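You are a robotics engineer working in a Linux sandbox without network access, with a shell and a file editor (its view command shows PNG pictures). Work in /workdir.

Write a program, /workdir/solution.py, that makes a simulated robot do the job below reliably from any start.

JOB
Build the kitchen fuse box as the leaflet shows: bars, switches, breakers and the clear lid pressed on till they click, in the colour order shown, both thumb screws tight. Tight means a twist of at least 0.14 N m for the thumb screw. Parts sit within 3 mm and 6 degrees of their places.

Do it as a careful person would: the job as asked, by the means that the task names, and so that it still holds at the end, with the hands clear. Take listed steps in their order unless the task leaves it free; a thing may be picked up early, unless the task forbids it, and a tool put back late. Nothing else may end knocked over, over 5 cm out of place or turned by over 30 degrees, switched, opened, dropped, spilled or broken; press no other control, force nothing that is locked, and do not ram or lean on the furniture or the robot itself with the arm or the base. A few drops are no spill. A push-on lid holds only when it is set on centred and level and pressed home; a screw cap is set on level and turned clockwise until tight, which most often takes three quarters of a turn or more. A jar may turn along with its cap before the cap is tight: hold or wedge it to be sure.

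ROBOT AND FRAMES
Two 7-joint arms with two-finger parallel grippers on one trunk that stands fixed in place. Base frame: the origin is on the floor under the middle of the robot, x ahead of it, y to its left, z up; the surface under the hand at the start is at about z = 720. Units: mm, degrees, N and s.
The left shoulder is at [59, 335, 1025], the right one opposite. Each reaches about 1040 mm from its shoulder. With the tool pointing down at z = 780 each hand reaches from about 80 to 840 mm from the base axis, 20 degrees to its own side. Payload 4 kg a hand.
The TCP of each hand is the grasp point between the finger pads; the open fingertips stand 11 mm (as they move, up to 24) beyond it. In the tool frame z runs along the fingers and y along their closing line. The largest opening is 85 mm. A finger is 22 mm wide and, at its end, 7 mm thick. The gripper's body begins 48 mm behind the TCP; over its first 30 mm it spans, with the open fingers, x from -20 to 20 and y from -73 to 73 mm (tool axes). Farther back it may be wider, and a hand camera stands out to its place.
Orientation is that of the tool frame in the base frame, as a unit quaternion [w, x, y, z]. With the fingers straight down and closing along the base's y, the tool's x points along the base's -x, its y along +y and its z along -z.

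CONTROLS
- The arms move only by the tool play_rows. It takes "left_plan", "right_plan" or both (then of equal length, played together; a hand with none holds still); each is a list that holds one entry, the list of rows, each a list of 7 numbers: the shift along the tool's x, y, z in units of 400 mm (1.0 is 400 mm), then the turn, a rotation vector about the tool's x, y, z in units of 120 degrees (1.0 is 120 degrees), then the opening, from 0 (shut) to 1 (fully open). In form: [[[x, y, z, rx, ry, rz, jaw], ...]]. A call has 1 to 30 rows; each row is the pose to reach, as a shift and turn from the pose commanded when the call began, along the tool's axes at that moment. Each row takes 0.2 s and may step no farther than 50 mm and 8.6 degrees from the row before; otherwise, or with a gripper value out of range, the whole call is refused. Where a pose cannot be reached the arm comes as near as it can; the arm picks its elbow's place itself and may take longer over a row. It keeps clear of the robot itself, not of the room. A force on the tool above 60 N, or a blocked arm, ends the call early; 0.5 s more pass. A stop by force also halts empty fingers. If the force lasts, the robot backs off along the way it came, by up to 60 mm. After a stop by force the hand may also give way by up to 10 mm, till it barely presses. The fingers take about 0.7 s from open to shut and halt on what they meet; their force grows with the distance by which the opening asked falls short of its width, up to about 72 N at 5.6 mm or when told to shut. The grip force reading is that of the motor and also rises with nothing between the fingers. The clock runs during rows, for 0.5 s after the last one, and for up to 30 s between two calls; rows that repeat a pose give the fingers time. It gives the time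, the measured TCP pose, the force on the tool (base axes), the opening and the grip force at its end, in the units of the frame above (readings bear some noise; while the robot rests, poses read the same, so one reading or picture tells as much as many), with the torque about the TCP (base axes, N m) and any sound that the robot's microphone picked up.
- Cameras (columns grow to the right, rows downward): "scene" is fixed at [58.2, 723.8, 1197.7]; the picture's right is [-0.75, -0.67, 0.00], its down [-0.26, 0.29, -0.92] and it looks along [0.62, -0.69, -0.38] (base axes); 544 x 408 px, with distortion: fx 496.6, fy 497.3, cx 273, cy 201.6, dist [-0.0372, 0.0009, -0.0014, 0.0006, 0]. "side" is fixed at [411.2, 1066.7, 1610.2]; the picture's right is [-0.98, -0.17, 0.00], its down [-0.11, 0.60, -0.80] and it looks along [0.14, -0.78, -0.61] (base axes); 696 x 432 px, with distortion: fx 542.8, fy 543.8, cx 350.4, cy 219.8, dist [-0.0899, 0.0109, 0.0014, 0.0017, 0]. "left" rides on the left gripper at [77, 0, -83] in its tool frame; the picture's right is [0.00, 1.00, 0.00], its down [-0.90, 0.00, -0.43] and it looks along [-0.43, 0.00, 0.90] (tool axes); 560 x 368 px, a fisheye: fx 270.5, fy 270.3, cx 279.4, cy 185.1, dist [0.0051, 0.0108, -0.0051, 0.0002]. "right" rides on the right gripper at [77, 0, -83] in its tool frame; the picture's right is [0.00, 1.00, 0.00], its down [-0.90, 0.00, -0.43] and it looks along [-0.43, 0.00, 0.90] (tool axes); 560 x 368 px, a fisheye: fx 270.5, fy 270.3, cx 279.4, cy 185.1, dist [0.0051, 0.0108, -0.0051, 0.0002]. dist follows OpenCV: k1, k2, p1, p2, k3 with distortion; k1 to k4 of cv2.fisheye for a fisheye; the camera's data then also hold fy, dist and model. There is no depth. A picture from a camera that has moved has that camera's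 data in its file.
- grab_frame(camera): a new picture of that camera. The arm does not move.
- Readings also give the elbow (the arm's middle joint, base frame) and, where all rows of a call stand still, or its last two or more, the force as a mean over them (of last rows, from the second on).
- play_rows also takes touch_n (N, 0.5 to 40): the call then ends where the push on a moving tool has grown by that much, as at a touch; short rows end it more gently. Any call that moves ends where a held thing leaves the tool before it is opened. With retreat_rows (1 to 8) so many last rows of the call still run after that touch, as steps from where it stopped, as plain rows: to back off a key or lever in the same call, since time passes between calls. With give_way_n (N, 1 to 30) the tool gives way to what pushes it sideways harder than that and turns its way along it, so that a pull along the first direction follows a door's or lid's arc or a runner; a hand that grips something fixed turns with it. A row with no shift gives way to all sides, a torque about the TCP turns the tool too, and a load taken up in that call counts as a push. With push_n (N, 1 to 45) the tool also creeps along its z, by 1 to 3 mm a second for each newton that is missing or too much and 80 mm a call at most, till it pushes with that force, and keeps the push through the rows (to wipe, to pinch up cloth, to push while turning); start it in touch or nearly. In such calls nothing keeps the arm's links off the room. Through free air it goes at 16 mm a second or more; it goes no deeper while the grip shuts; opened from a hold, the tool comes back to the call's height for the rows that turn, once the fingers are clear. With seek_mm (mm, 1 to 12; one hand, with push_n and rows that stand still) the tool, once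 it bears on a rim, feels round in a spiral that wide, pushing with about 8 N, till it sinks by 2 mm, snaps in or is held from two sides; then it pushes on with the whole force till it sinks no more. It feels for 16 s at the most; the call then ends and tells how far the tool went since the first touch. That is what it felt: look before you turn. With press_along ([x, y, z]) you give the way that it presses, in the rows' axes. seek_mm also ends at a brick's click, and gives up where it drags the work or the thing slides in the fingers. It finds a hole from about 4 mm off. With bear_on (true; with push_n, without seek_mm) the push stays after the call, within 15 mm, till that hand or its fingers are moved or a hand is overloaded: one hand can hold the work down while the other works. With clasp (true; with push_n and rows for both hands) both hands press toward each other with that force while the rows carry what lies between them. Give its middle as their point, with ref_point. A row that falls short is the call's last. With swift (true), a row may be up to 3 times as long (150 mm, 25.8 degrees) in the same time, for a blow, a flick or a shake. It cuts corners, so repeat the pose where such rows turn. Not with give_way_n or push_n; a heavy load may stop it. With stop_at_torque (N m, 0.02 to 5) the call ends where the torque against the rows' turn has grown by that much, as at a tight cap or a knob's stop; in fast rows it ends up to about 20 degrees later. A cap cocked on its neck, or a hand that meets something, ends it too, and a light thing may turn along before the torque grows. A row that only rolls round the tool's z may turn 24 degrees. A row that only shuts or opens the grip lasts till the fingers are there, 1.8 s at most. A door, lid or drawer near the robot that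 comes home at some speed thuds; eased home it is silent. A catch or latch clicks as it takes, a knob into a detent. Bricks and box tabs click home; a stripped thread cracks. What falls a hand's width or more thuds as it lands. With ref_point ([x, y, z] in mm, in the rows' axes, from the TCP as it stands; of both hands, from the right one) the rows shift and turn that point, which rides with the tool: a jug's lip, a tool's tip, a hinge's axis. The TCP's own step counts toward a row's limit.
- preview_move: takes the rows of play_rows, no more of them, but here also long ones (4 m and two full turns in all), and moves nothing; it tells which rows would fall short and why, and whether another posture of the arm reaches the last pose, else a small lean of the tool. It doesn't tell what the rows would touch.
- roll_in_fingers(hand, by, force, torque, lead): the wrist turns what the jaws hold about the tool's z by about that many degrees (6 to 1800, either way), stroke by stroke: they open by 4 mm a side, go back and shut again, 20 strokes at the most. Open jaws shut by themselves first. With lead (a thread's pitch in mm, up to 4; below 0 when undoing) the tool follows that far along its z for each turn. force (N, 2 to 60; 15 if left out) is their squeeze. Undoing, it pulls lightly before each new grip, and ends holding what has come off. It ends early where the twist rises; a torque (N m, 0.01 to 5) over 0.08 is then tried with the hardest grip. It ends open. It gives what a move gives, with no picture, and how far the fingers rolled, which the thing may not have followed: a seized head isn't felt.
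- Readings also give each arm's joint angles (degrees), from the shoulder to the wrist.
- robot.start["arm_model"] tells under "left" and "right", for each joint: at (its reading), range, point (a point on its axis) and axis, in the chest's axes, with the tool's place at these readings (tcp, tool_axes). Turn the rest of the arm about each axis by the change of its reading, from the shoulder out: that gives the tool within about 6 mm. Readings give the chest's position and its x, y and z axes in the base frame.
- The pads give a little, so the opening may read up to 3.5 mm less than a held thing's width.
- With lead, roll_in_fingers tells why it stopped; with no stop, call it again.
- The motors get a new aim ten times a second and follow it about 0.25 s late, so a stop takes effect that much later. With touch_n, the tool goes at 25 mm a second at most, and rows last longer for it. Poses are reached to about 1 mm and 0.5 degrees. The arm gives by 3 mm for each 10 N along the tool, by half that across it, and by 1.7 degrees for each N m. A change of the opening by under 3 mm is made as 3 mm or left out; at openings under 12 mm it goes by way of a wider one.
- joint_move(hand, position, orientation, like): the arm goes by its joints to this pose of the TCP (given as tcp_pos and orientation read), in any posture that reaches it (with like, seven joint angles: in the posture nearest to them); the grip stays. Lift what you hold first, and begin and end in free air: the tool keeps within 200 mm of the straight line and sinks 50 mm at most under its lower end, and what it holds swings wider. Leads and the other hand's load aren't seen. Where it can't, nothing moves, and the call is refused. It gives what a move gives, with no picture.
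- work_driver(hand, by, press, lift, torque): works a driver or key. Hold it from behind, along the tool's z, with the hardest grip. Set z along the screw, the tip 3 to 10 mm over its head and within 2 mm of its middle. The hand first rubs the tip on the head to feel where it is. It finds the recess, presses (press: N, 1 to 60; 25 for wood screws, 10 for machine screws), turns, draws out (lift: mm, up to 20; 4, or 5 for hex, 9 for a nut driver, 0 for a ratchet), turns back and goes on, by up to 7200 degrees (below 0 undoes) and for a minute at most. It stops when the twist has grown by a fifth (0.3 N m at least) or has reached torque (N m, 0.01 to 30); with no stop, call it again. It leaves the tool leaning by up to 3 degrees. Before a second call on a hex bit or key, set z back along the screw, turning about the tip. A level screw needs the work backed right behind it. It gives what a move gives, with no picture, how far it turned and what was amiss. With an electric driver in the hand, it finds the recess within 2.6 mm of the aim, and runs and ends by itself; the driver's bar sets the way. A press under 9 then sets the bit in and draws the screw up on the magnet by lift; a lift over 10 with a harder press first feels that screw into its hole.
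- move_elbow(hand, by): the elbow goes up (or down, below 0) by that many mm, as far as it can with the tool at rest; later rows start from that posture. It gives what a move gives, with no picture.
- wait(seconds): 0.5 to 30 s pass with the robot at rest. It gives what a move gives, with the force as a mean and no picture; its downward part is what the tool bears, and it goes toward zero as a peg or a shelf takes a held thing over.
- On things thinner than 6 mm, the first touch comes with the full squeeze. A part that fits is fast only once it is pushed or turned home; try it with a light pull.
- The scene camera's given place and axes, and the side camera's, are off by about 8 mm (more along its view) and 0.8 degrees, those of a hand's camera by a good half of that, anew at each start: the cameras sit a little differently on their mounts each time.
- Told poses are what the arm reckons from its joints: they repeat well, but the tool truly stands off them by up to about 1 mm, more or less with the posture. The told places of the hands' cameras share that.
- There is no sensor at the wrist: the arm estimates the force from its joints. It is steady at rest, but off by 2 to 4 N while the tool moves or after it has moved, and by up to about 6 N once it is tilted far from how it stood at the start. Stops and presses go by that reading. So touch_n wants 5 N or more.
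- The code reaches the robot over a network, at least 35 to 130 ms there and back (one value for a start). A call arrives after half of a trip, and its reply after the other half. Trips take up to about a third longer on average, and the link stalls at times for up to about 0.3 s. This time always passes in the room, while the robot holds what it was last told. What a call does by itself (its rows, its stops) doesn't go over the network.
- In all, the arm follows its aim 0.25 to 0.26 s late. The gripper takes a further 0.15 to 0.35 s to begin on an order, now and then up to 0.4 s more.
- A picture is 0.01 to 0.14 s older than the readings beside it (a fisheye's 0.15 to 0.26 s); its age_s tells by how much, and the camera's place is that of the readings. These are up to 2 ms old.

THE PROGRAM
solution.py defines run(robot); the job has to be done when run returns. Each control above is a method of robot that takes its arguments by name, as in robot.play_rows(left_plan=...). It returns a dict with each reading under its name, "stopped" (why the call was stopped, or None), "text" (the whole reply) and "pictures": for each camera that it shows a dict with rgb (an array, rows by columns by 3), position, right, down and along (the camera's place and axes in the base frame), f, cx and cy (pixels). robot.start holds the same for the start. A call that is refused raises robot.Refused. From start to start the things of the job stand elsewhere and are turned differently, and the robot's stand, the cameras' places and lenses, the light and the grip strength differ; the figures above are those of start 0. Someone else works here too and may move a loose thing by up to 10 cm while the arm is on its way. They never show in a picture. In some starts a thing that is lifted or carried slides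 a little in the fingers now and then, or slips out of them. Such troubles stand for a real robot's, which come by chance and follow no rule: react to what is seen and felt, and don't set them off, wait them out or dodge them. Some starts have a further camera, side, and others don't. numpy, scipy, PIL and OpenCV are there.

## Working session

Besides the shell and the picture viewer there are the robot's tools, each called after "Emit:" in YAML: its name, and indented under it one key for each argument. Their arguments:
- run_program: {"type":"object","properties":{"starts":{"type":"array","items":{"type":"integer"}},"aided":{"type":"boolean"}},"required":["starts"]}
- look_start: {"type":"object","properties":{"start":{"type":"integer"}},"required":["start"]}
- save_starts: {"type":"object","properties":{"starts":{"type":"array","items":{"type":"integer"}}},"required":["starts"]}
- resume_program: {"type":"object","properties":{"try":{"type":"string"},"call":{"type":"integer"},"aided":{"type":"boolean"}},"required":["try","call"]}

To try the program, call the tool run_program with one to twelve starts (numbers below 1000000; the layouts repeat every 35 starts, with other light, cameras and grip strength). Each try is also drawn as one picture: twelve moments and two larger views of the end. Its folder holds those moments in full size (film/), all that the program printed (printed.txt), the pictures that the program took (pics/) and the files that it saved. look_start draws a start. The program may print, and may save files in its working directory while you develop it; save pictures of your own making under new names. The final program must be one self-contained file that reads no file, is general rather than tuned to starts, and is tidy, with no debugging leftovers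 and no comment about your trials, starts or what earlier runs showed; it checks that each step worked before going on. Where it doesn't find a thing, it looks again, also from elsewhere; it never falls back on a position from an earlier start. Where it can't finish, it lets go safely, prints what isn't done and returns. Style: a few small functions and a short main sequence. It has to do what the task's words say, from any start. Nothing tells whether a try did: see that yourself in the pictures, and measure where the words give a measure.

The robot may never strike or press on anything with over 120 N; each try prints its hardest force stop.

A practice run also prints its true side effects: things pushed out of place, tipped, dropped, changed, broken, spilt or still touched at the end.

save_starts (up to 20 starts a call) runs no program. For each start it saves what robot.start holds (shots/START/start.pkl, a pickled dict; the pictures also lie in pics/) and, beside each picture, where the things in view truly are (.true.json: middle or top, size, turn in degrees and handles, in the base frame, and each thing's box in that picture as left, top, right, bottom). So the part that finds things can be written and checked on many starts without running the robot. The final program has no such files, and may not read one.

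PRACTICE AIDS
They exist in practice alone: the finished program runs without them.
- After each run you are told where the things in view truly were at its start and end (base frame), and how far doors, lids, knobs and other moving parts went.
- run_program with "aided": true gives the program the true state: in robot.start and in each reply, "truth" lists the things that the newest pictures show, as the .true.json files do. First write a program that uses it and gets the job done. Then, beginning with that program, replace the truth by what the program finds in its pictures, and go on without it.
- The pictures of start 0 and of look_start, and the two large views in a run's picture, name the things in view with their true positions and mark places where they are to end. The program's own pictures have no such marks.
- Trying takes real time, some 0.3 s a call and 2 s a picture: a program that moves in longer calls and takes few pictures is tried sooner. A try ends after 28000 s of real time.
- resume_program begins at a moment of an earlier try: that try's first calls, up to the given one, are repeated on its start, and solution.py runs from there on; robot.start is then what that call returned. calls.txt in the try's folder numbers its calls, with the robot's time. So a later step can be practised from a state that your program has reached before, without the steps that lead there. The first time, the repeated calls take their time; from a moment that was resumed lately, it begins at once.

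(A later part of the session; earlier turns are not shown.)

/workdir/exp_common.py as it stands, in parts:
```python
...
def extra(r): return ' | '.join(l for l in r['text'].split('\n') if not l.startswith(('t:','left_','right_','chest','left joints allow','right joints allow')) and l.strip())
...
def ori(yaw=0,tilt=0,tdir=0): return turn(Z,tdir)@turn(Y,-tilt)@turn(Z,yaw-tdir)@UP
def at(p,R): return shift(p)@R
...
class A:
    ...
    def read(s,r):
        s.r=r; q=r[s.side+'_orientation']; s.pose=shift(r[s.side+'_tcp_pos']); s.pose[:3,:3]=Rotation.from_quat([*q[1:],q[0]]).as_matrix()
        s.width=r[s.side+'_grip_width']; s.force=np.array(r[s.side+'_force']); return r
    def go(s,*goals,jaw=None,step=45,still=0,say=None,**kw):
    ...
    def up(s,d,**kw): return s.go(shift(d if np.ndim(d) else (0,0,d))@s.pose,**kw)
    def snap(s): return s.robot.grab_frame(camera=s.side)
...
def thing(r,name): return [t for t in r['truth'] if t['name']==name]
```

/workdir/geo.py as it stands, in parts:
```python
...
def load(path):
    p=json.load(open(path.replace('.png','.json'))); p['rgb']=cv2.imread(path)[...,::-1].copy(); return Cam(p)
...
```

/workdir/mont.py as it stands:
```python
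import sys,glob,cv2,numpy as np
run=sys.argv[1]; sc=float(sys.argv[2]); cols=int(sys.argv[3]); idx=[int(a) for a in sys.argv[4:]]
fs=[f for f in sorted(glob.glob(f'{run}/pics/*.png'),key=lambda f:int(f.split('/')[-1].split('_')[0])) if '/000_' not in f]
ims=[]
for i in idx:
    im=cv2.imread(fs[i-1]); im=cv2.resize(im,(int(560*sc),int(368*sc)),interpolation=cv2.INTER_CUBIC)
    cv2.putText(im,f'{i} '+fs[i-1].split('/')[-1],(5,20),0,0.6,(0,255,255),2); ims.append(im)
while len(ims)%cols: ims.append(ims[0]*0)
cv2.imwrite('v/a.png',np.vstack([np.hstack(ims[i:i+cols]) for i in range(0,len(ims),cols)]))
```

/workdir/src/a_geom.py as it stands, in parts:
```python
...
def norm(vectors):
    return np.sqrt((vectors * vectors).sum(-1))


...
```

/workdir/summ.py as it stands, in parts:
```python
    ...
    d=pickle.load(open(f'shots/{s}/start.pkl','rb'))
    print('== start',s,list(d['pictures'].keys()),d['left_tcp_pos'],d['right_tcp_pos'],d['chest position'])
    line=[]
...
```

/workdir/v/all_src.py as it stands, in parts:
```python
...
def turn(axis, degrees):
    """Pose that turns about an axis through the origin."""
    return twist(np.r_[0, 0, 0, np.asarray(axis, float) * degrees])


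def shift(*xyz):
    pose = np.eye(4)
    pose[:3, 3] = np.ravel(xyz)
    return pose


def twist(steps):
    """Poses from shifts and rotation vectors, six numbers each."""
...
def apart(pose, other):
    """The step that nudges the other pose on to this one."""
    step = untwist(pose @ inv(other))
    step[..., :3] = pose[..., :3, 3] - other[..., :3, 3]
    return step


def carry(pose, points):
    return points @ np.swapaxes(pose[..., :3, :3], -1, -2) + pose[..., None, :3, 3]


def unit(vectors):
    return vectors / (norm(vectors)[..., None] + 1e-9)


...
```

```bash
cd /workdir && cut -c1-260 runs/011_start0/printed.txt | head -40; python3 -c "
import pickle
for l in pickle.load(open('runs/011_start0/log.pkl','rb')):
    if l[1]=='play_rows':
        s='left' if 'left_plan' in l[2] else 'right'; r=l[3]; print(l[0],s,r[s+'_tcp_pos'],r[s+'_joint angles'],r[s+'_elbow'],r.get(s+\" joints allow a turn about the tool's z of\"))
" | head -28
```

```text
[ 0.   0.   0.1  0.  -0.  -0. ] [-2.65 -0.5  -1.32  0.05  0.4  -0.22]
[0. 0. 0. 0. 0. 0.] [ 0.43 -0.4   0.8  -0.06 -0.07 -0.25]
[ 0.   0.   0.2 -0.   0.   0. ] [ 0.4   0.31 -0.1  -0.13 -0.12  0.03]
[ 0.  0.  0.  0. -0.  0.] [-0.64 -0.1  -0.5   0.23  0.19  0.01]
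[ 0.  -0.1  0.  -0.  -0.   0. ] [ 0.5  -0.42 -0.4   0.12 -0.16  0.15]
[ 0.   0.   0.1 -0.  -0.   0. ] [-0.57  0.04  0.4   0.04  0.24 -0.26]
[ 0.1   0.1   0.   -0.   -0.02  0.  ] [ 0.66 -0.3  -0.5  -0.42 -0.17  0.39]
[ 0.   0.  -0.2 -0.  -0.  -0. ] [-0.5   0.27 -0.3   0.14 -0.03 -0.12]
[ 0.  -0.1  0.   0.  -0.  -0. ] [-0.23  0.03  0.    0.11 -0.17  0.06]
[0.  0.  0.1 0.  0.  0. ] [ 0.64 -0.4   0.2  -0.17  0.18 -0.27]
 t 45.5 [513.4 289.8 834.9] err [17.5 -0.2 -0.1 -0.1 14.2  0.1] F [ 0.2 -0.6  0. ] M [0.09, 0.13, -0.01] w 85.2 0.1 None left hand out of reach, approached as far as the arm can: row 4 (row 4: joint 4 at its end (1 is at the shoulder); short by 9.0 mm and 7.0 
[ 0.   0.1 -0.2 -0.   0.   0. ] [17.46 -0.1  -0.3  -0.06 14.2   0.1 ]
[0.  0.1 0.3 0.  0.  0. ] [-0.36  0.3   0.98  0.11 -0.07  0.02]
 t 52.1 [683.4 322.8 838. ] err [ -5.3 -25.8   3.    5.4   7.6  30.8] F [-0.3 -2.2 -0.5] M [0.08, 0.08, 0.14] w 85.2 0.0 None left hand out of reach, approached as far as the arm can: row 6 (row 6: joint 7 at its end (1 is at the shoulder); short by 3.0 mm and
[ 0.   -0.4  -0.1   0.12  0.11  0.16] [ -5.29 -26.15   2.9    5.58   7.67  30.91]
[ 0.1   0.2   0.   -0.04 -0.   -0.16] [ 0.46  0.6   0.4  -0.34  0.1  -0.33]
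[ 0.  -0.2  0.1 -0.  -0.  -0. ] [ 0.95 -1.4  -1.82 -0.01  0.29 -0.47]
[ 0.1 -0.2 -0.1 -0.  -0.  -0. ] [ 0.32  0.01  0.1  -0.21  0.05  0.1 ]
[-0.1 -0.1 -0.2  0.   0.   0. ] [-0.39  0.05  0.5   0.11 -0.27 -0.03]
[ 0.  0.  0.  0. -0.  0.] [ 0.43  0.    0.1  -0.16 -0.07  0.2 ]
[ 0.    0.1   0.1  -0.19 -0.03  0.05] [-0.57 -0.31 -1.2  -0.17  0.4  -0.34]
[ 0.    0.   -0.2  -0.11 -0.   -0.03] [-0.26 -0.5   1.2   0.22 -0.02  0.06]
[ 0.   0.1  0.2 -0.  -0.  -0. ] [-0.58 -0.01  0.1  -0.03 -0.18  0.3 ]
 t 95.7 [ 695.5 -171.9  855.4] err [-59.5   3.1  -4.6   1.2 -10.7 -40.4] F [-0.4 -1.6  0.7] M [0.22, -0.09, 0.24] w 64.3 0.0 None right hand out of reach, approached as far as the arm can: row 17 (row 17: joint 7 at its end (1 is at the shoulder); short by 4.0
down t 96.5 [ 695.3 -171.2  855.4] err [-59.7   3.8  50.4   1.2 -10.8 -40.3] F [-0.5 -1.4  0.8] M [0.2, -0.1, 0.24] w 64.3 0.1 None right hand out of reach, approached as far as the arm can: row 1 (row 1: joint 7 at its end (1 is at the shoulder); short by 13.
shut t 98.1 [ 694.8 -171.8  855.7] err [-0.5 -0.6  0.3 -0.  -0.   0. ] F [ 0.  -1.8  0.5] M [0.26, 0.04, 0.19] w 0.0 53.9 None 
up t 99.9 [ 694.7 -171.9  862.2] err [ -0.1  -0.1 -63.4   0.   -0.   -0.5] F [-0.4 -0.9 -0.6] M [0.05, -0.07, 0.07] w 0.0 53.7 None right hand out of reach, approached as far as the arm can: row 1 (row 1: joint 7 at its end (1 is at the shoulder); short by 7.0
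over t 100.7 [ 694.4 -171.9  862.3] err [-15.6 -98.2 -12.7   1.2 -10.8 -40.6] F [-0.2 -1.1 -0.4] M [0.13, -0.04, 0.07] w 0.0 53.5 None right hand out of reach, approached as far as the arm can: row 1 (row 1: joint 7 at its end (1 is at the shoulder); short by 
hover t 101.5 [ 694.4 -171.9  862.3] err [-15.6 -98.2  32.3   1.2 -10.8 -40.6] F [-0.1 -1.  -0.5] M [0.12, -0.02, 0.07] w 0.0 53.2 None right hand out of reach, approached as far as the arm can: row 1 (row 1: joint 7 at its end (1 is at the shoulder); short by
Traceback (most recent call last):
  File "solution.py", line 204, in run
    try: experiment(robot)
         ~~~~~~~~~~^^^^^^^
  File "solution.py", line 226, in experiment
    R.go(at((710,y,795),o),step=3,touch_n=6,say='touch'); R.go(still=2,say='rest'); R.snap()
    ~~~~^^^^^^^^^^^^^^^^^^^^^^^^^^^^^^^^^^^^^^^^^^^^^^^^
1 left [499.3, 215.4, 1059.4] [58.3, 33.8, 77.4, 81.3, -33.0, 90.0, 16.2] [195.1, 132.1, 1371.0] [180.0, -210.0]
2 right [479.4, -330.4, 1040.2] [50.2, 32.4, 83.1, 90.7, -32.5, 85.7, 34.5] [216.0, -159.0, 1376.9] [230.0, -160.0]
3 left [674.9, 9.5, 860.8] [62.8, 62.4, 67.0, 74.7, -57.9, 53.2, 3.4] [240.0, -0.2, 1214.0] [240.0, -180.0]
6 left [707.2, 59.6, 835.8] [56.0, 63.0, 62.8, 75.9, -60.6, 48.8, 10.7] [279.1, 22.0, 1210.0] [240.0, -190.0]
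9 left [702.5, 84.0, 834.7] [35.5, 62.4, 47.6, 55.4, -51.7, 72.2, 65.7] [370.0, 118.0, 1214.9] [150.0, -240.0]
12 left [669.6, 9.9, 834.5] [47.0, 68.0, 60.0, 48.0, -52.9, 79.9, -6.8] [334.1, 48.8, 1176.9] [200.0, -170.0]
15 left [674.2, 41.0, 834.6] [14.0, 46.1, -7.3, 91.3, -42.3, 14.8, 110.9] [354.9, 262.0, 1317.2] [160.0, -310.0]
18 left [666.0, 22.1, 835.3] [3.9, 61.8, -52.6, 103.1, -54.1, -57.9, 53.8] [428.0, 312.9, 1228.0] [360.0, -300.0]
21 left [562.1, 9.6, 834.5] [4.3, 63.8, -70.1, 90.3, -96.4, -71.4, 87.3] [433.9, 311.0, 1215.9] [80.0, -310.0]
24 left [546.9, -64.1, 834.9] [16.0, 63.6, -64.8, 81.1, -100.4, -71.9, 27.6] [422.0, 235.9, 1217.1] [140.0, -210.0]
27 left [536.2, -1.7, 835.0] [-5.2, 58.3, -54.7, 125.2, -29.9, -47.0, 61.8] [413.0, 369.7, 1249.9] [310.0, -320.0]
30 left [537.8, 289.6, 835.1] [-23.1, 36.0, -40.9, 122.2, -94.0, -25.2, 93.9] [281.9, 432.0, 1367.0] [80.0, -340.0]
33 left [513.4, 289.8, 834.9] [-31.2, 57.9, -62.5, 144.9, -42.4, -72.0, 49.3] [358.0, 521.2, 1253.0] [130.0, -260.0]
36 left [677.0, 290.2, 842.9] [-28.9, 57.2, -61.7, 94.9, -99.3, -49.6, 116.8] [363.1, 507.0, 1257.9] [60.0, -340.0]
39 left [683.4, 322.8, 838.0] [-50.1, 87.0, -95.3, 92.5, -93.4, -58.8, 175.3] [319.9, 660.0, 1053.0] [0.0, -360.0]
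42 left [616.3, 290.4, 835.4] [-39.6, 96.7, -83.9, 134.4, -21.1, -94.2, 87.5] [376.1, 605.0, 982.0] [310.0, -300.0]
45 left [499.4, 328.2, 1000.5] [-41.6, 59.8, -102.8, 89.2, -120.5, -101.3, 125.7] [321.0, 579.0, 1242.1] [50.0, -350.0]
46 right [678.5, -11.2, 860.3] [63.4, 64.9, 71.4, 74.2, -62.3, 56.0, 4.5] [241.2, 9.0, 1198.0] [180.0, -240.0]
49 right [693.7, -68.4, 845.2] [31.2, 53.1, 33.7, 73.3, -57.9, 55.0, 80.5] [352.9, -159.9, 1275.0] [260.0, -160.0]
52 right [661.5, -101.7, 845.7] [14.4, 41.9, 3.6, 97.7, -66.3, 22.4, 136.5] [334.0, -264.9, 1338.1] [320.0, -150.0]
55 right [697.2, -210.0, 845.1] [41.9, 51.2, 51.1, 90.3, -58.8, 37.8, 31.5] [312.1, -114.9, 1284.0] [210.0, -240.0]
58 right [706.1, -400.2, 843.7] [-34.2, 78.0, -14.1, 39.7, -46.0, 90.5, 129.3] [397.1, -566.2, 1113.9] [310.0, -50.0]
61 right [480.5, -193.5, 846.4] [49.0, 26.9, 29.1, 133.4, -175.0, 5.0, 149.1] [190.9, -188.1, 1399.0] [320.0, -100.0]
64 right [509.3, -158.4, 844.9] [56.4, 48.0, 32.8, 87.8, -175.1, -60.3, 66.7] [239.9, -70.8, 1304.0] [240.0, -140.0]
67 right [695.5, -171.9, 855.4] [-10.0, 80.1, -95.4, 64.3, -86.8, -95.2, 175.4] [465.0, -414.0, 1104.0] [350.0, 0.0]
69 right [695.3, -171.2, 855.4] [-9.9, 80.0, -95.3, 64.4, -86.9, -95.2, 175.3] [465.1, -413.1, 1103.9] [350.0, 0.0]
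71 right [694.8, -171.8, 855.7] [-10.0, 80.0, -95.3, 64.5, -86.9, -95.1, 175.3] [465.0, -414.0, 1104.1] [350.0, 0.0]
72 right [694.8, -171.8, 855.6] [-10.0, 80.0, -95.3, 64.5, -87.0, -95.1, 175.3] [465.0, -414.0, 1104.1] [350.0, 0.0]
```

```bash
cd /workdir && cat > t2.py <<'EOF'
exec(open('/workdir/dev.py').read())
d=pickle.load(open('shots/0/start.pkl','rb')); log=pickle.load(open('runs/011_start0/log.pkl','rb'))
def fk(side,q):
    m=d['arm_model'][side]; T=shift(0,0,1024.9); ax=[];pt=[]
    for a,p,dq in zip(np.array(m['axis']),np.array(m['point']),np.array(q)-m['at']):
        ax.append(T[:3,:3]@a); pt.append(carry(T,p[None])[0]); T=T@shift(p)@turn(unit(a),dq)@shift(-p)
    E=shift(m['tcp']); E[:3,:3]=Rotation.from_matrix(np.array(m['tool_axes']).T).as_matrix(); T=T@E
    ax=np.array(ax); return T,np.r_[np.radians(np.cross(ax,T[:3,3]-np.array(pt))).T,ax.T]
prev={s:d[s+'_joint angles'] for s in('left','right')}
for l in log[:70]:
    if l[1]!='play_rows': continue
    for s in('left','right'):
        if s+'_plan' not in l[2]: continue
        r=l[3]; q=np.array(prev[s]); T0=fk(s,q)[0]; qe=np.array(r[s+'_joint angles'])
        for row in l[2][s+'_plan'][0]:
            G=T0@twist(np.array(row[:6])*[400,400,400,120,120,120])
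            for k in (4,3,2,1,1,1):
                T,J=fk(s,q); q=q+np.linalg.pinv(J)@apart(G,T)/k
        T,J=fk(s,qe); n=np.linalg.svd(J)[2][-1]; n*=np.sign(n[0])
        print(l[0],s,'fkerr',(T[:3,3]-r[s+'_tcp_pos']).round(1),'moved',(qe-prev[s]).round(0),'pred err',(q-qe).round(0),'null %.1f'%(n@(qe-q)),len(l[2][s+'_plan'][0]))
        prev[s]=qe
EOF
python3 t2.py
```

```text
1 left fkerr [ 0.4 -0.2  0.6] moved [  72.    8.  122.    3.  -51.    7. -134.] pred err [-48. -14. -84.  -2.  35.  -9. -33.] null 99.1 9
1 right fkerr [ 0.5 -0.2  0.1] moved [  81.    4.  143.    3.  -66.    6. -120.] pred err [ -58.  -15. -100.   -2.   44.  -12.  -41.] null 116.1 9
2 right fkerr [-0.4 -0.1  0.2] moved [ 1. -5.  2.  7.  4. -3.  4.] pred err [ 0.  1.  1. -0. -1.  1.  0.] null -1.2 2
3 left fkerr [-0.  -0.1  0.8] moved [  4.  29. -10.  -7. -25. -37. -13.] pred err [-0.  0.  0. -0. -0. -0. -0.] null -0.4 11
6 left fkerr [-0.3 -0.4  0.3] moved [-7.  1. -4.  1. -3. -4.  7.] pred err [ 0.  1.  1. -0. -1.  1.  0.] null -1.4 5
9 left fkerr [ 0.3 -1.2  0.4] moved [-20.  -1. -15. -21.   9.  23.  55.] pred err [-0. -0. -1. -0.  1. -0. -0.] null 1.5 11
12 left fkerr [-0.1 -0.2 -0.1] moved [ 12.   6.  12.  -7.  -1.   8. -72.] pred err [ 0.  0.  1.  0. -1. -0.  0.] null -0.8 11
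15 left fkerr [ 0.6 -0.   0.7] moved [-33. -22. -67.  43.  11. -65. 118.] pred err [ 17.   1.  29.   1. -33.  15.  23.] null -51.6 15
18 left fkerr [0.7 0.6 0.2] moved [-10.  16. -45.  12. -12. -73. -57.] pred err [ 1. -0.  1.  0.  0.  0. -1.] null -1.6 14
21 left fkerr [-0.2  0.4 -0.3] moved [  0.   2. -17. -13. -42. -14.  34.] pred err [ 2. -5.  8. -0. -6.  7.  2.] null -13.7 7
24 left fkerr [ 0.1 -0.1  0.2] moved [ 12.  -0.   5.  -9.  -4.  -0. -60.] pred err [-0.  1. -1. -0.  0. -1. -0.] null 1.3 11
27 left fkerr [0.3 0.1 0.3] moved [-21.  -5.  10.  44.  70.  25.  34.] pred err [ 0. -0.  1. -0.  0.  1. -1.] null -1.2 16
30 left fkerr [0.7 0.2 0.9] moved [-18. -22.  14.  -3. -64.  22.  32.] pred err [ 2. -1.  3.  0.  0.  2. -1.] null -4.3 10
33 left fkerr [ 0.5 -0.2  0.8] moved [ -8.  22. -22.  23.  52. -47. -45.] pred err [ 18.  11.  23.  12.  22. -34. -23.] null -12.4 8
36 left fkerr [-0.   0.2 -0.1] moved [  2.  -1.   1. -50. -57.  22.  68.] pred err [ 1. -1.  2. -0. -1.  2.  0.] null -3.1 7
39 left fkerr [0.5 0.5 0.6] moved [-21.  30. -34.  -2.   6.  -9.  59.] pred err [ -0.   4.   0. -22. -30.  -8.  61.] null 11.0 13
42 left fkerr [ 0.2 -0.3  0.2] moved [ 10.  10.  11.  42.  72. -35. -88.] pred err [ 0.  3. -3.  0.  1. -2.  4.] null 6.0 9
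45 left fkerr [-0.1  0.3 -0.3] moved [ -2. -37. -19. -45. -99.  -7.  38.] pred err [  4.   9. -11.  -0.   8. -11.  -6.] null -20.7 8
46 right fkerr [ 0.1  0.  -0.1] moved [ 13.  33. -12. -16. -30. -30. -30.] pred err [ 0. -0.  0.  0. -0. -0.  1.] null -0.4 13
49 right fkerr [-0.1 -0.7 -0.3] moved [-32. -12. -38.  -1.   4.  -1.  76.] pred err [  6.   4.  14.   1. -12.   8.   5.] null -21.7 11
52 right fkerr [-0.3  0.4  0.2] moved [-17. -11. -30.  24.  -8. -33.  56.] pred err [ 8.  1. 13.  0. -9.  8.  5.] null -19.8 8
55 right fkerr [0.1 0.  0.7] moved [  28.    9.   48.   -7.    8.   15. -105.] pred err [-0. -0. -1. -0.  1. -0. -1.] null 1.2 14
58 right fkerr [-0.1  0.6  0.5] moved [-76.  27. -65. -51.  13.  53.  98.] pred err [  8.  -1.  29.   0. -25.   9.   6.] null -40.6 15
61 right fkerr [0.3 0.1 0.3] moved [  83.  -51.   43.   94. -129.  -86.   20.] pred err [ -2.  -0.  -3.  -0. -20.  -0.  21.] null 29.2 15
64 right fkerr [0.5 0.3 0.4] moved [  7.  21.   4. -46.  -0. -65. -82.] pred err [ 14.  11.  31.   0. -28.  -4.  24.] null -50.9 14
67 right fkerr [ 0.3 -0.8 -0.2] moved [ -66.   32. -128.  -24.   88.  -35.  109.] pred err [ 20.  -8.  70. -48. -69.   3.  78.] null 85.3 24
69 right fkerr [-0.3 -0.3  0.2] moved [ 0. -0.  0.  0. -0.  0. -0.] pred err [ 13.   5.   1. -41.  -1.  -2.  67.] null -1.7 7
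```

```bash
cd /workdir && cat > src/d_kin.py <<'EOF'


# ---------------------------------------------------------------- arm kinematics

UPPER_ARM, FOREARM, HAND = 420.8, 314.6, 309.5
SWIVELS = np.radians([0, 20, -20, 40, -40, 60, -60])


class Kinematics:
    """Shoulder, elbow and wrist as ball, hinge and ball: close enough to choose a posture."""

    def __init__(self, start, side):
        model = start['arm_model'][side]
        chest = shift(start['chest position'])
        chest[:3, :3] = np.array(start['chest axes']).T
        points = carry(chest, np.array(model['point']))
        self.shoulder = np.r_[points[0, :2], points[1, 2]]
        self.signs = np.array([-1, 1, 1, 1, 1, 1, 1] if side == 'left' else [1, 1, -1, 1, -1, 1, -1])
        self.limits = np.array(model['range']).T
        self.heading = chest[:3, :3]
        self.flange = np.eye(3)
        self.flange = self.tool(np.array(model['at']))[:3, :3].T @ self.heading @ np.array(model['tool_axes']).T

    def tool(self, joints):
        angles = joints * self.signs
        upper = self.heading @ Rotation.from_euler('ZYZ', angles[..., :3], degrees=True).as_matrix()
        fore = upper @ Rotation.from_euler('Y', angles[..., 3:4], degrees=True).as_matrix()
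        hand = fore @ Rotation.from_euler('ZYZ', angles[..., 4:], degrees=True).as_matrix()
        pose = twist(np.zeros(joints.shape[:-1] + (6,)))
        pose[..., :3, :3] = hand @ self.flange
        pose[..., :3, 3] = self.shoulder + UPPER_ARM * upper[..., 2] + FOREARM * fore[..., 2] + HAND * hand[..., 2]
        return pose

    def span(self, tools):
        """Distance from the shoulder to the wrist."""
        return norm(tools[..., :3, 3] - HAND * tools[..., :3, 2] - self.shoulder)

    def postures(self, tool):
        """Joint angles for a tool pose, with the elbow in several places, and how awkward each set is."""
        line = tool[:3, 3] - HAND * tool[:3, 2] - self.shoulder
        span, out = min(norm(line), UPPER_ARM + FOREARM - 1), unit(line)
        level = unit(np.cross(Z, out))
        hinge = np.cos(SWIVELS)[:, None] * level + np.sin(SWIVELS)[:, None] * np.cross(out, level)
        along = (span ** 2 + UPPER_ARM ** 2 - FOREARM ** 2) / (2 * span)
        elbow = along * out + np.sqrt(max(UPPER_ARM ** 2 - along ** 2, 0)) * np.cross(out, hinge)
        upper, fore = (np.stack([np.cross(hinge, link), hinge, link], -1) for link in (unit(elbow), unit(span * out - elbow)))
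        bend = np.degrees(np.arccos((upper[..., 2] * fore[..., 2]).sum(1)))
        arm = np.c_[Rotation.from_matrix(self.heading.T @ upper).as_euler('ZYZ', degrees=True), bend]
        wrist = Rotation.from_matrix(fore.transpose(0, 2, 1) @ tool[:3, :3] @ self.flange.T).as_euler('ZYZ', degrees=True)
        joints = (np.r_[np.c_[arm, wrist], np.c_[arm, wrist * (1, -1, 1) + (180, 0, 180)]] * self.signs + 180) % 360 - 180
        spare = np.minimum(joints - self.limits[0], self.limits[1] - joints)[:, [0, 1, 2, 4, 5, 6]].min(1)
        awkward = np.tile(SWIVELS ** 2, 2) * 1.5 + (1 - spare / 35).clip(0) ** 2 * 6 + (1 - np.abs(joints[:, 5]) / 35).clip(0) ** 2 * 6
        return joints, awkward + 100 * (spare < 5)
EOF
python3 - <<'EOF'
exec(open('/workdir/dev.py').read())
d=pickle.load(open('shots/0/start.pkl','rb')); log=pickle.load(open('runs/011_start0/log.pkl','rb'))
K={s:Kinematics(d,s) for s in('left','right')}
for l in log[:70:3]:
    if l[1]!='play_rows' and l[1]!='wait': continue
    r=l[3]
    for s in K:
        q=r[s+'_orientation']; T=shift(r[s+'_tcp_pos']); T[:3,:3]=Rotation.from_quat([*q[1:],q[0]]).as_matrix()
        J,a=K[s].postures(T)
        if l[0] in(1,10,25,52,58): print(s,apart(K[s].tool(np.array(r[s+'_joint angles'])),T).round(1),np.abs(apart(K[s].tool(J),T)).max().round(2),J[a.argmin()].round(),a.min().round(2))
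EOF
cat >> exp_common.py <<'EOF'
def transit(a,T,say=True):
    K=Kinematics(a.robot.start,a.side); J,c=K.postures(T); now=np.array(a.r[a.side+'_joint angles'])
    q=J[(c+np.abs(J-now).max(1)/120).argmin()]; x,y,z,w=Rotation.from_matrix(T[:3,:3]).as_quat(); t=a.robot.wait(seconds=.5)['t']
    r=a.read(a.robot.joint_move(hand=a.side,position=list(map(float,T[:3,3])),orientation=[w,x,y,z],like=list(map(float,q))))
    if say: print('transit %.1fs'%(r['t']-t),'dq',np.abs(q-now).max().round(),'qerr',(q-r[a.side+'_joint angles']).round(),apart(a.pose,T).round(1),extra(r))
EOF
cat > e1.py <<'EOF'
def experiment(robot):
    L,R=A(robot,'left'),A(robot,'right'); y0=10
    o=ori(90)
    transit(R,at((755,-175,870),o))
    R.go(at((755,-175,860),o),jaw=.75,still=2); R.snap()
    R.go(at((755,-175,805),o),step=15,still=1,say='down'); R.snap()
    R.go(R.pose,jaw=0,say='shut'); R.go(still=2); R.snap()
    R.up(70,step=15,still=2,say='up'); R.snap()
    y=y0-83.7
    transit(R,at((710,y,875),o)); R.snap()
    R.go(at((710,y,830),o),step=15,still=2,say='hover'); R.snap()
    R.go(at((710,y,795),o),step=3,touch_n=6,say='touch'); R.go(still=2,say='rest'); R.snap()
    for i in range(10):
        R.up(-1.5,still=2,say='push')
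        if R.force[2]>38: break
    R.snap()
    R.up(14,step=3,still=2,say='pull')
    R.go(R.pose,jaw=.75,say='open'); R.up(70,still=2,say='clear'); r=R.snap(); print(thing(r,'main switch'))
    transit(R,at((653,-300,880),o))
    R.go(at((653,-303,805),o),step=15,still=1,say='down')
    R.go(R.pose,jaw=0,say='shut'); R.go(still=2); R.snap()
    R.up(80,step=15,still=2,say='up'); R.snap()
    y=y0-46.5-3+2
    transit(R,at((711.5,y+6,885),o)); R.snap()
    R.go(at((711.5,y+6,830),o),step=15,still=2,say='hover'); R.snap()
    R.go(at((711.5,y,830),o),step=15,still=2,say='hover'); R.snap()
    R.go(at((711.5,y,795),o),step=3,touch_n=6,say='touch'); R.go(still=2,say='rest'); R.snap()
    R.go(still=10,push_n=20,say='push20')
    R.go(still=10,push_n=40,say='push40')
    R.go(R.pose,jaw=.75,say='open'); R.up(70,still=2,say='clear'); r=R.snap(); print(thing(r,'earth leakage switch'))
    transit(R,at((480,-330,1000),ori()))
    # grommet standing in its holder at (540,-18): across its width, leaning from the robot
    o=ori(0,30,0); g=np.array([540,-18,753.]); d=o[:3,2]
    transit(L,at(g-d*12+(0,0,90),o)); L.go(at(g-d*12+(0,0,40),o),jaw=.55,still=2); L.snap()
    L.go(at(g-d*17,o),step=15,still=1,say='down'); L.snap()
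    L.go(L.pose,jaw=0,say='shut'); L.go(still=2); L.snap(); L.up(100,step=20,still=2,say='up'); L.snap()
    g=np.array([793.75,y0+55,732+14-3+21.])
    transit(L,at(g-d*17+(-20,0,80),o)); L.go(at(g-d*17+(0,0,35),o),step=15,still=2,say='hover'); L.snap()
    L.go(at(g-d*17+(0,0,-3),o),step=2,touch_n=6,say='touch'); L.go(still=2,say='rest'); L.snap()
    for i in range(6):
        L.up(-1.5,still=2,say='push')
        if L.force[2]>25: break
    L.go(L.pose,jaw=.55,say='open'); L.up(50,still=2,say='clear'); r=L.snap(); print(thing(r,'cable grommet'))
EOF
cat src/a_geom.py src/d_kin.py exp_common.py e1.py > solution.py
```

```text
left [-12.7   4.3   7.5  -0.   -0.   -0.1] 0.03 [ 15.  20.   0.  80.   0.  80. -15.] 0.0
right [-13.5  -1.9   7.7  -0.   -0.1  -0. ] 0.04 [ 5. 21.  0. 83.  0. 77. -5.] 0.0
left [ 14.3  -7.3 -10.7  -0.1   0.   -0. ] 0.03 [ 0. 20.  0. 91.  0. 69. -1.] 0.0
right [-0.7 -0.9  0.4 -0.   0.  -0. ] 0.03 [ 30.  45.  29.  98.  97. -37. -35.] 0.18
left [ 14.3  -7.3 -10.7  -0.1   0.   -0. ] 0.03 [ 0. 20.  0. 91.  0. 69. -1.] 0.0
right [ 0.2 -0.5 -2.8 -0.  -0.   0.1] 0.04 [-36.  78. -20.  40. 140. -89. -52.] 0.4
```

Emit:
run_program:
  starts: [0]
  aided: true

```text
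start 0: the program ran to its end; ended at 109 s after 86 calls; force stops 0; side effects: none; picture: runs/012_start0/film.png
truly, at the start (base frame, mm): cable grommet middle [535.0, 81.0, 746.0], turned 8.0 degrees; cable grommet middle [570.0, 158.0, 746.0], turned -134.0 degrees; cable grommet middle [540.0, -18.0, 746.0], turned -90.0 degrees; busbar middle [592.0, 30.0, 743.0], turned -90.0 degrees; fuse box cover middle [707.0, 293.0, 749.0], turned -90.0 degrees; blue neutral bar middle [516.0, -193.0, 737.0], turned 44.0 degrees; green earth bar middle [827.0, -308.0, 727.0], turned 100.0 degrees; main switch middle [755.0, -175.0, 770.0], turned -90.0 degrees; earth leakage switch middle [653.0, -300.0, 770.0], turned -90.0 degrees; purple breaker middle [755.0, -365.0, 770.0], turned -90.0 degrees; blue breaker middle [653.0, -165.0, 770.0], turned -90.0 degrees; black breaker middle [755.0, -275.0, 770.0], turned -90.0 degrees; black breaker middle [653.0, -235.0, 770.0], turned -90.0 degrees; orange breaker middle [653.0, -365.0, 770.0], turned -90.0 degrees; green breaker middle [755.0, -230.0, 770.0], turned -90.0 degrees; blank module middle [755.0, -320.0, 765.0], turned -90.0 degrees
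truly, at the end (base frame, mm): cable grommet middle [535.0, 81.0, 746.0], turned 8.0 degrees; cable grommet middle [570.0, 158.0, 746.0], turned -134.0 degrees; cable grommet middle [831.0, 56.0, 725.0], turned -100.0 degrees; busbar middle [592.0, 30.0, 743.0], turned -90.0 degrees; fuse box cover middle [707.0, 293.0, 749.0], turned -90.0 degrees; blue neutral bar middle [515.0, -193.0, 737.0], turned 44.0 degrees; green earth bar middle [827.0, -308.0, 727.0], turned 100.0 degrees; main switch middle [713.0, -19.0, 760.0], turned -12.0 degrees; earth leakage switch middle [714.0, -29.0, 817.0], turned -90.0 degrees; purple breaker middle [755.0, -365.0, 770.0], turned -90.0 degrees; blue breaker middle [653.0, -165.0, 770.0], turned -90.0 degrees; black breaker middle [755.0, -275.0, 770.0], turned -90.0 degrees; black breaker middle [653.0, -235.0, 770.0], turned -90.0 degrees; orange breaker middle [653.0, -365.0, 770.0], turned -90.0 degrees; green breaker middle [755.0, -230.0, 770.0], turned -90.0 degrees; blank module middle [755.0, -320.0, 765.0], turned -90.0 degrees
.1  0.1 -0.1] F [-0.3 -0.9 -0.3] M [0.14, 0.07, -0.04] w 31.9 68.5 None stops so far: 1
transit 2.9s dq 44.0 qerr [ 1. -1.  3.  1. -3.  1.  1.] [-0.   0.3 -0.4 -0.1 -0.1 -0. ] stops so far: 1
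hover t 95.5 [784.7  65.2 814.1] err [-0.5  0.2  0.4 -0.1 -0.1 -0. ] F [ 0.1 -2.   0.6] M [0.21, 0.36, -0.09] w 31.9 68.6 None stops so far: 1
touch t 97.8 [785.9  64.4 807.6] err [ 0.6 -0.6 31.9  0.4 -0.1 -0. ] F [ 0.1 -1.1 -0.3] M [0.26, 0.24, 0.02] w 31.9 68.9 stopped in row 9 (left hand): the force on the tool changed by as much as was asked; the commanded pose now lies on the row's line, as far along as the tool got stops so far: 1 | stopped in row 9 (left hand): the force on the tool changed by as much as was asked; the commanded pose now lies on the row's line, as far along as the tool got
rest t 98.8 [785.6  65.1 807.7] err [-0.3  0.7  0.1 -0.4  0.5  0. ] F [ 0.7 -1.1  0. ] M [0.23, 0.28, 0.01] w 31.9 68.7 None stops so far: 1
push t 100.0 [785.7  65.  807.7] err [ 0.1 -0.1  1.5  0.1 -0.1  0. ] F [ 0.2 -1.   2.2] M [0.27, 0.28, 0.02] w 31.9 68.7 None stops so far: 1
push t 101.2 [786.   64.9 807.7] err [ 0.3 -0.1  1.5  0.  -0.1 -0. ] F [-0.4 -0.7  3.3] M [0.29, 0.29, 0.03] w 31.9 68.9 None stops so far: 1
push t 102.3 [786.   64.7 807.6] err [ 0.  -0.2  1.4  0.1 -0.1  0. ] F [-0.6  0.   5.4] M [0.35, 0.3, 0.04] w 31.9 68.6 None stops so far: 1
push t 103.5 [786.3  64.6 807.6] err [ 0.3 -0.1  1.5  0.   0.   0. ] F [-1.7 -0.3  6.6] M [0.39, 0.24, 0.0] w 31.9 69.1 None stops so far: 1
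push t 104.6 [786.3  64.5 807.5] err [ 0.  -0.1  1.4  0.  -0.3 -0. ] F [-1.2 -0.2  8.1] M [0.42, 0.21, -0.01] w 31.9 69.3 None stops so far: 1
push t 105.8 [786.3  64.5 807.5] err [ 0.   0.   1.5 -0.   0.   0. ] F [-1.7 -0.1  9.2] M [0.46, 0.21, 0.0] w 31.9 68.6 None stops so far: 1
open t 107.5 [786.   64.5 807.5] err [-0.3  0.   0.  -0.   0.   0. ] F [ 0.3 -1.1  0. ] M [0.23, 0.26, -0.01] w 46.8 0.0 None stops so far: 1
clear t 108.9 [785.9  64.5 849. ] err [-0.1  0.  -8.5 -0.3  0.6  0.1] F [ 0.1 -1.2 -0.7] M [0.12, 0.06, 0.07] w 46.8 0.1 None stops so far: 1
[{'name': 'cable grommet', 'centre': [535.0, 81.0, 746.0], 'size': [32.0, 10.0, 29.0], 'yaw': 8.0, 'tilt': 0, 'foot_top_z': [732.0, 761.0]}, {'name': 'cable grommet', 'centre': [570.0, 158.0, 746.0], 'size': [32.0, 10.0, 29.0], 'yaw': -134.0, 'tilt': 0, 'foot_top_z': [732.0, 761.0]}, {'name': 'cable grommet', 'centre': [831.0, 56.0, 725.0], 'size': [32.0, 10.0, 29.0], 'yaw': -100.0, 'tilt': 90, 'foot_top_z': [720.0, 730.0]}]
```

```bash
cd /workdir && cut -c1-330 runs/012_start0/printed.txt | head -42; ls runs/012_start0/pics/*.png | wc -l; python3 mont.py runs/012_start0 0.85 4 1 2 3 4 5 6 7 8 9 10 11 12 13 14 15 16 17 18 19 20 21 22 23
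```

```text
transit 4.4s dq 72.0 qerr [ 0. -0.  2.  0. -2. -0.  0.] [ 0.8  0.6  0.1 -0.  -0.2 -0.2] 
down t 8.2 [ 755.6 -174.8  804.6] err [ 0.6  0.2 -0.4 -0.1  0.1 -0.1] F [-1.9 -0.5  0.6] M [0.06, -0.19, 0.06] w 64.3 0.0 None 
shut t 10.1 [ 755.4 -174.8  804.8] err [-0.2  0.   0.2  0.1  0.1 -0. ] F [-2.5 -0.7  1.4] M [0.06, -0.19, 0.05] w 44.9 69.6 None 
up t 13.1 [ 755.2 -175.   874.6] err [-0.2 -0.2 -0.2 -0.1  0.1  0. ] F [-0.1 -1.2 -1.8] M [0.12, -0.04, -0.06] w 44.9 69.7 None 
transit 1.3s dq 14.0 qerr [ 1. -0.  2.  1. -2. -1.  1.] [ 0.   0.2  0.5 -0.1  0.1 -0.1] 
hover t 17.3 [709.5 -73.4 829.7] err [-0.5  0.3 -0.3  0.   0.2 -0.1] F [-0.6  0.1 -3.1] M [0.02, -0.16, 0.14] w 44.9 69.4 None 
touch t 19.4 [710.3 -73.5 814.9] err [ 0.3  0.2 19.9  0.   0.2 -0.1] F [ 0.  -0.1 -1.3] M [0.09, -0.09, 0.12] w 44.9 69.5 stopped in row 7 (right hand): the force on the tool changed by as much as was asked; the commanded pose now lies on the row's line, as far along as the tool got stopped in row 7 (right hand): the force on th
rest t 20.3 [710.4 -73.5 815.1] err [ 0.1  0.   0.2 -0.  -0.   0. ] F [-0.1 -0.2 -1.9] M [0.07, -0.11, 0.12] w 44.9 69.3 None 
push t 21.6 [710.8 -73.5 814.9] err [ 0.4  0.   1.3 -0.  -0.   0. ] F [ 0.2 -0.2  1.9] M [0.0, -0.1, 0.11] w 44.9 69.6 None 
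push t 22.7 [710.8 -73.5 815. ] err [ 0.   0.   1.6 -0.  -0.   0. ] F [ 0.2 -0.4  3.5] M [-0.03, -0.04, 0.11] w 44.9 69.1 None 
push t 23.9 [711.  -73.5 815. ] err [ 0.2  0.   1.5 -0.  -0.   0. ] F [-0.8 -0.8  6.6] M [-0.12, 0.06, 0.11] w 44.9 69.4 None 
push t 25.0 [710.9 -73.5 815. ] err [-0.1  0.   1.5 -0.  -0.   0. ] F [ 0.3 -0.2  6.6] M [0.11, 0.02, 0.12] w 44.9 69.9 None 
push t 26.2 [711.  -73.5 815. ] err [ 0.1  0.   1.5 -0.  -0.   0. ] F [ 0.2 -0.3  8.9] M [-0.05, 0.09, 0.12] w 44.9 69.7 None 
push t 27.3 [711.1 -73.5 815. ] err [ 0.1  0.   1.5 -0.  -0.   0. ] F [-0.2 -0.3 10.1] M [-0.1, 0.13, 0.11] w 44.9 69.6 None 
push t 28.5 [711.8 -73.4 815. ] err [ 0.7  0.1  1.5 -0.  -0.   0. ] F [-0.5 -0.2 12.2] M [-0.2, 0.32, 0.1] w 44.9 69.1 None 
push t 29.6 [712.  -73.4 815. ] err [ 0.2  0.   1.5 -0.  -0.   0. ] F [-0.9 -0.1 12.8] M [-0.31, 0.24, 0.14] w 44.9 69.0 None 
push t 30.8 [712.2 -73.7 815. ] err [ 0.2 -0.3  1.5 -0.  -0.   0. ] F [-1.8 -0.6 15. ] M [-0.28, 0.13, 0.01] w 44.9 68.9 None 
push t 31.9 [712.4 -73.7 815.1] err [ 0.2  0.   1.6 -0.  -0.2 -0. ] F [-0.7  0.5 15.9] M [-0.32, 0.17, 0.1] w 44.9 69.2 None 
pull t 33.9 [710.4 -73.5 815.2] err [ -2.    0.2 -13.9   0.1  -0.2  -0. ] F [1.8 1.5 2.3] M [-0.03, -0.2, 0.14] w 44.9 68.6 None 
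open t 35.5 [709.8 -73.6 815. ] err [-0.6 -0.1 -0.2 -0.1  0.4 -0.1] F [-0.6  0.4  0.4] M [-0.08, -0.16, 0.08] w 64.0 0.2 None 
clear t 36.8 [709.6 -74.5 884.4] err [-0.2 -0.9 -0.6  0.2 -0.3 -0. ] F [-0.8 -2.3 -0.5] M [0.26, -0.17, 0.07] w 64.0 0.1 None 
[{'name': 'main switch', 'centre': [714.0, -74.0, 779.0], 'size': [36.0, 82.0, 77.0], 'yaw': -90.0, 'tilt': 6, 'foot_top_z': [736.0, 821.0]}]
transit 2.6s dq 41.0 qerr [ 1. -0.  2.  0. -2. -0.  1.] [-0.3 -0.2 -0.1  0.   0.  -0.1] 
down t 42.3 [ 653.1 -302.8  804.7] err [ 0.1  0.2 -0.3  0.   0.2  0. ] F [-0.7 -0.5 -0.2] M [0.14, -0.13, 0.04] w 64.0 0.1 None 
shut t 44.1 [ 653.  -302.9  804.9] err [-0.1 -0.1  0.2  0.  -0.   0. ] F [-1.6 -0.4  0.2] M [0.12, -0.19, 0.03] w 44.9 69.6 None 
up t 47.3 [ 653.1 -302.2  885. ] err [ 0.1  0.7  0.1  0.  -0.   0. ] F [ 0.  -1.1 -1.7] M [0.11, 0.01, 0.0] w 44.9 70.0 None 
transit 3.6s dq 60.0 qerr [ 0. -2.  0.  5. -0. -3. -0.] [-0.6 -0.1 -0.1 -0.  -0.2 -0.2] 
hover t 53.8 [711.1 -31.4 851.4] err [-0.4  0.1 21.4 -0.1 -0.2 -0.2] F [-3.  -1.7 23.4] M [-0.29, 0.4, 0.24] w 44.9 70.2 None 
hover t 55.7 [713.3 -32.2 851. ] err [ 1.8  5.3 21.   1.  -0.5  0.3] F [-1.1 -1.9 -0.3] M [0.01, -0.25, -0.01] w 44.9 70.1 stopped in row 4 (right hand): the arm was blocked; the commanded pose is now the measured one stops so far: 1 | stopped in row 4 (right hand): the arm was blocked; the commanded pose is now the measured one
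touch t 57.0 [712.4 -31.9 851.1] err [ 0.9  5.6 56.1  0.9 -0.7  0.3] F [-0.9 -1.5 -0.1] M [0.01, -0.24, 0.0] w 44.9 70.1 stopped in row 3 (right hand): the force on the tool changed by as much as was asked; the commanded pose now lies on the row's line, as far along as the tool got stops so far: 1 | stopped in row 3 (right hand)
rest t 57.9 [712.5 -31.9 851.1] err [0.1 0.  0.  0.  0.  0. ] F [-1.  -1.4 -0.3] M [0.01, -0.21, 0.01] w 44.9 70.2 None stops so far: 1
push20 t 60.5 [712.5 -31.8 851. ] err [ 0.   0.1 -0.1  0.   0.   0. ] F [-3.1 -2.5 18. ] M [-0.24, 0.3, 0.02] w 44.9 70.1 None stops so far: 1
push40 t 63.1 [712.8 -31.7 851. ] err [0.3 0.1 0.  0.  0.  0. ] F [-7.1 -4.7 38.4] M [-0.46, 0.83, 0.04] w 44.9 70.4 None stops so far: 1
open t 65.7 [713.7 -31.6 850.9] err [ 0.9  0.1 -0.1  0.   0.   0. ] F [-0.9 -1.1 -0.2] M [0.09, -0.23, -0.02] w 64.0 0.0 None stops so far: 1
clear t 67.4 [713.2 -31.7 886.4] err [ -0.5  -0.1 -34.5   0.1   0.6   0. ] F [-0.8 -1.   0.4] M [0.12, -0.14, -0.07] w 64.0 0.1 None stops so far: 1
[{'name': 'earth leakage switch', 'centre': [714.0, -29.0, 817.0], 'size': [36.0, 82.0, 77.0], 'yaw': -90.0, 'tilt': 0, 'foot_top_z': [778.0, 855.0]}]
transit 4.8s dq 93.0 qerr [-2.  0. -2.  0.  1. -0. -1.] [-0.2  0.2  0.8 -0.1  0.   0.1] stops so far: 1
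transit 7.7s dq 128.0 qerr [ 0. -1.  1.  1. -1.  1. -0.] [-0.2  0.1  0.2  0.1  0.2 -0.1] stops so far: 1
 t 83.3 [534.4 -18.6 803.2] err [ 0.4 -0.6 -0.2 -0.3 -0.1 -0.2] F [-0.1 -0.6  0.5] M [0.21, 0.09, -0.08] w 47.2 0.0 None stops so far: 1
down t 84.7 [531.2 -18.  768.2] err [-0.3 -0.   0.5 -0.1 -0.   0.4] F [-0.5 -0.6  0.3] M [0.14, 0.11, 0.0] w 47.2 0.1 None stops so far: 1
shut t 86.8 [531.7 -17.4 767.6] err [ 0.5  0.6 -0.6  0.2 -0.3  0.1] F [-0.6 -0.5  0.3] M [0.03, 0.08, -0.09] w 31.9 69.2 None stops so far: 1
 t 87.8 [531.7 -17.4 767.6] err [ 0.  0.  0. -0.  0.  0.] F [-0.6 -0.4  0.2] M [0.02, 0.07, -0.09] w 31.9 68.8 None stops so far: 1
27
```

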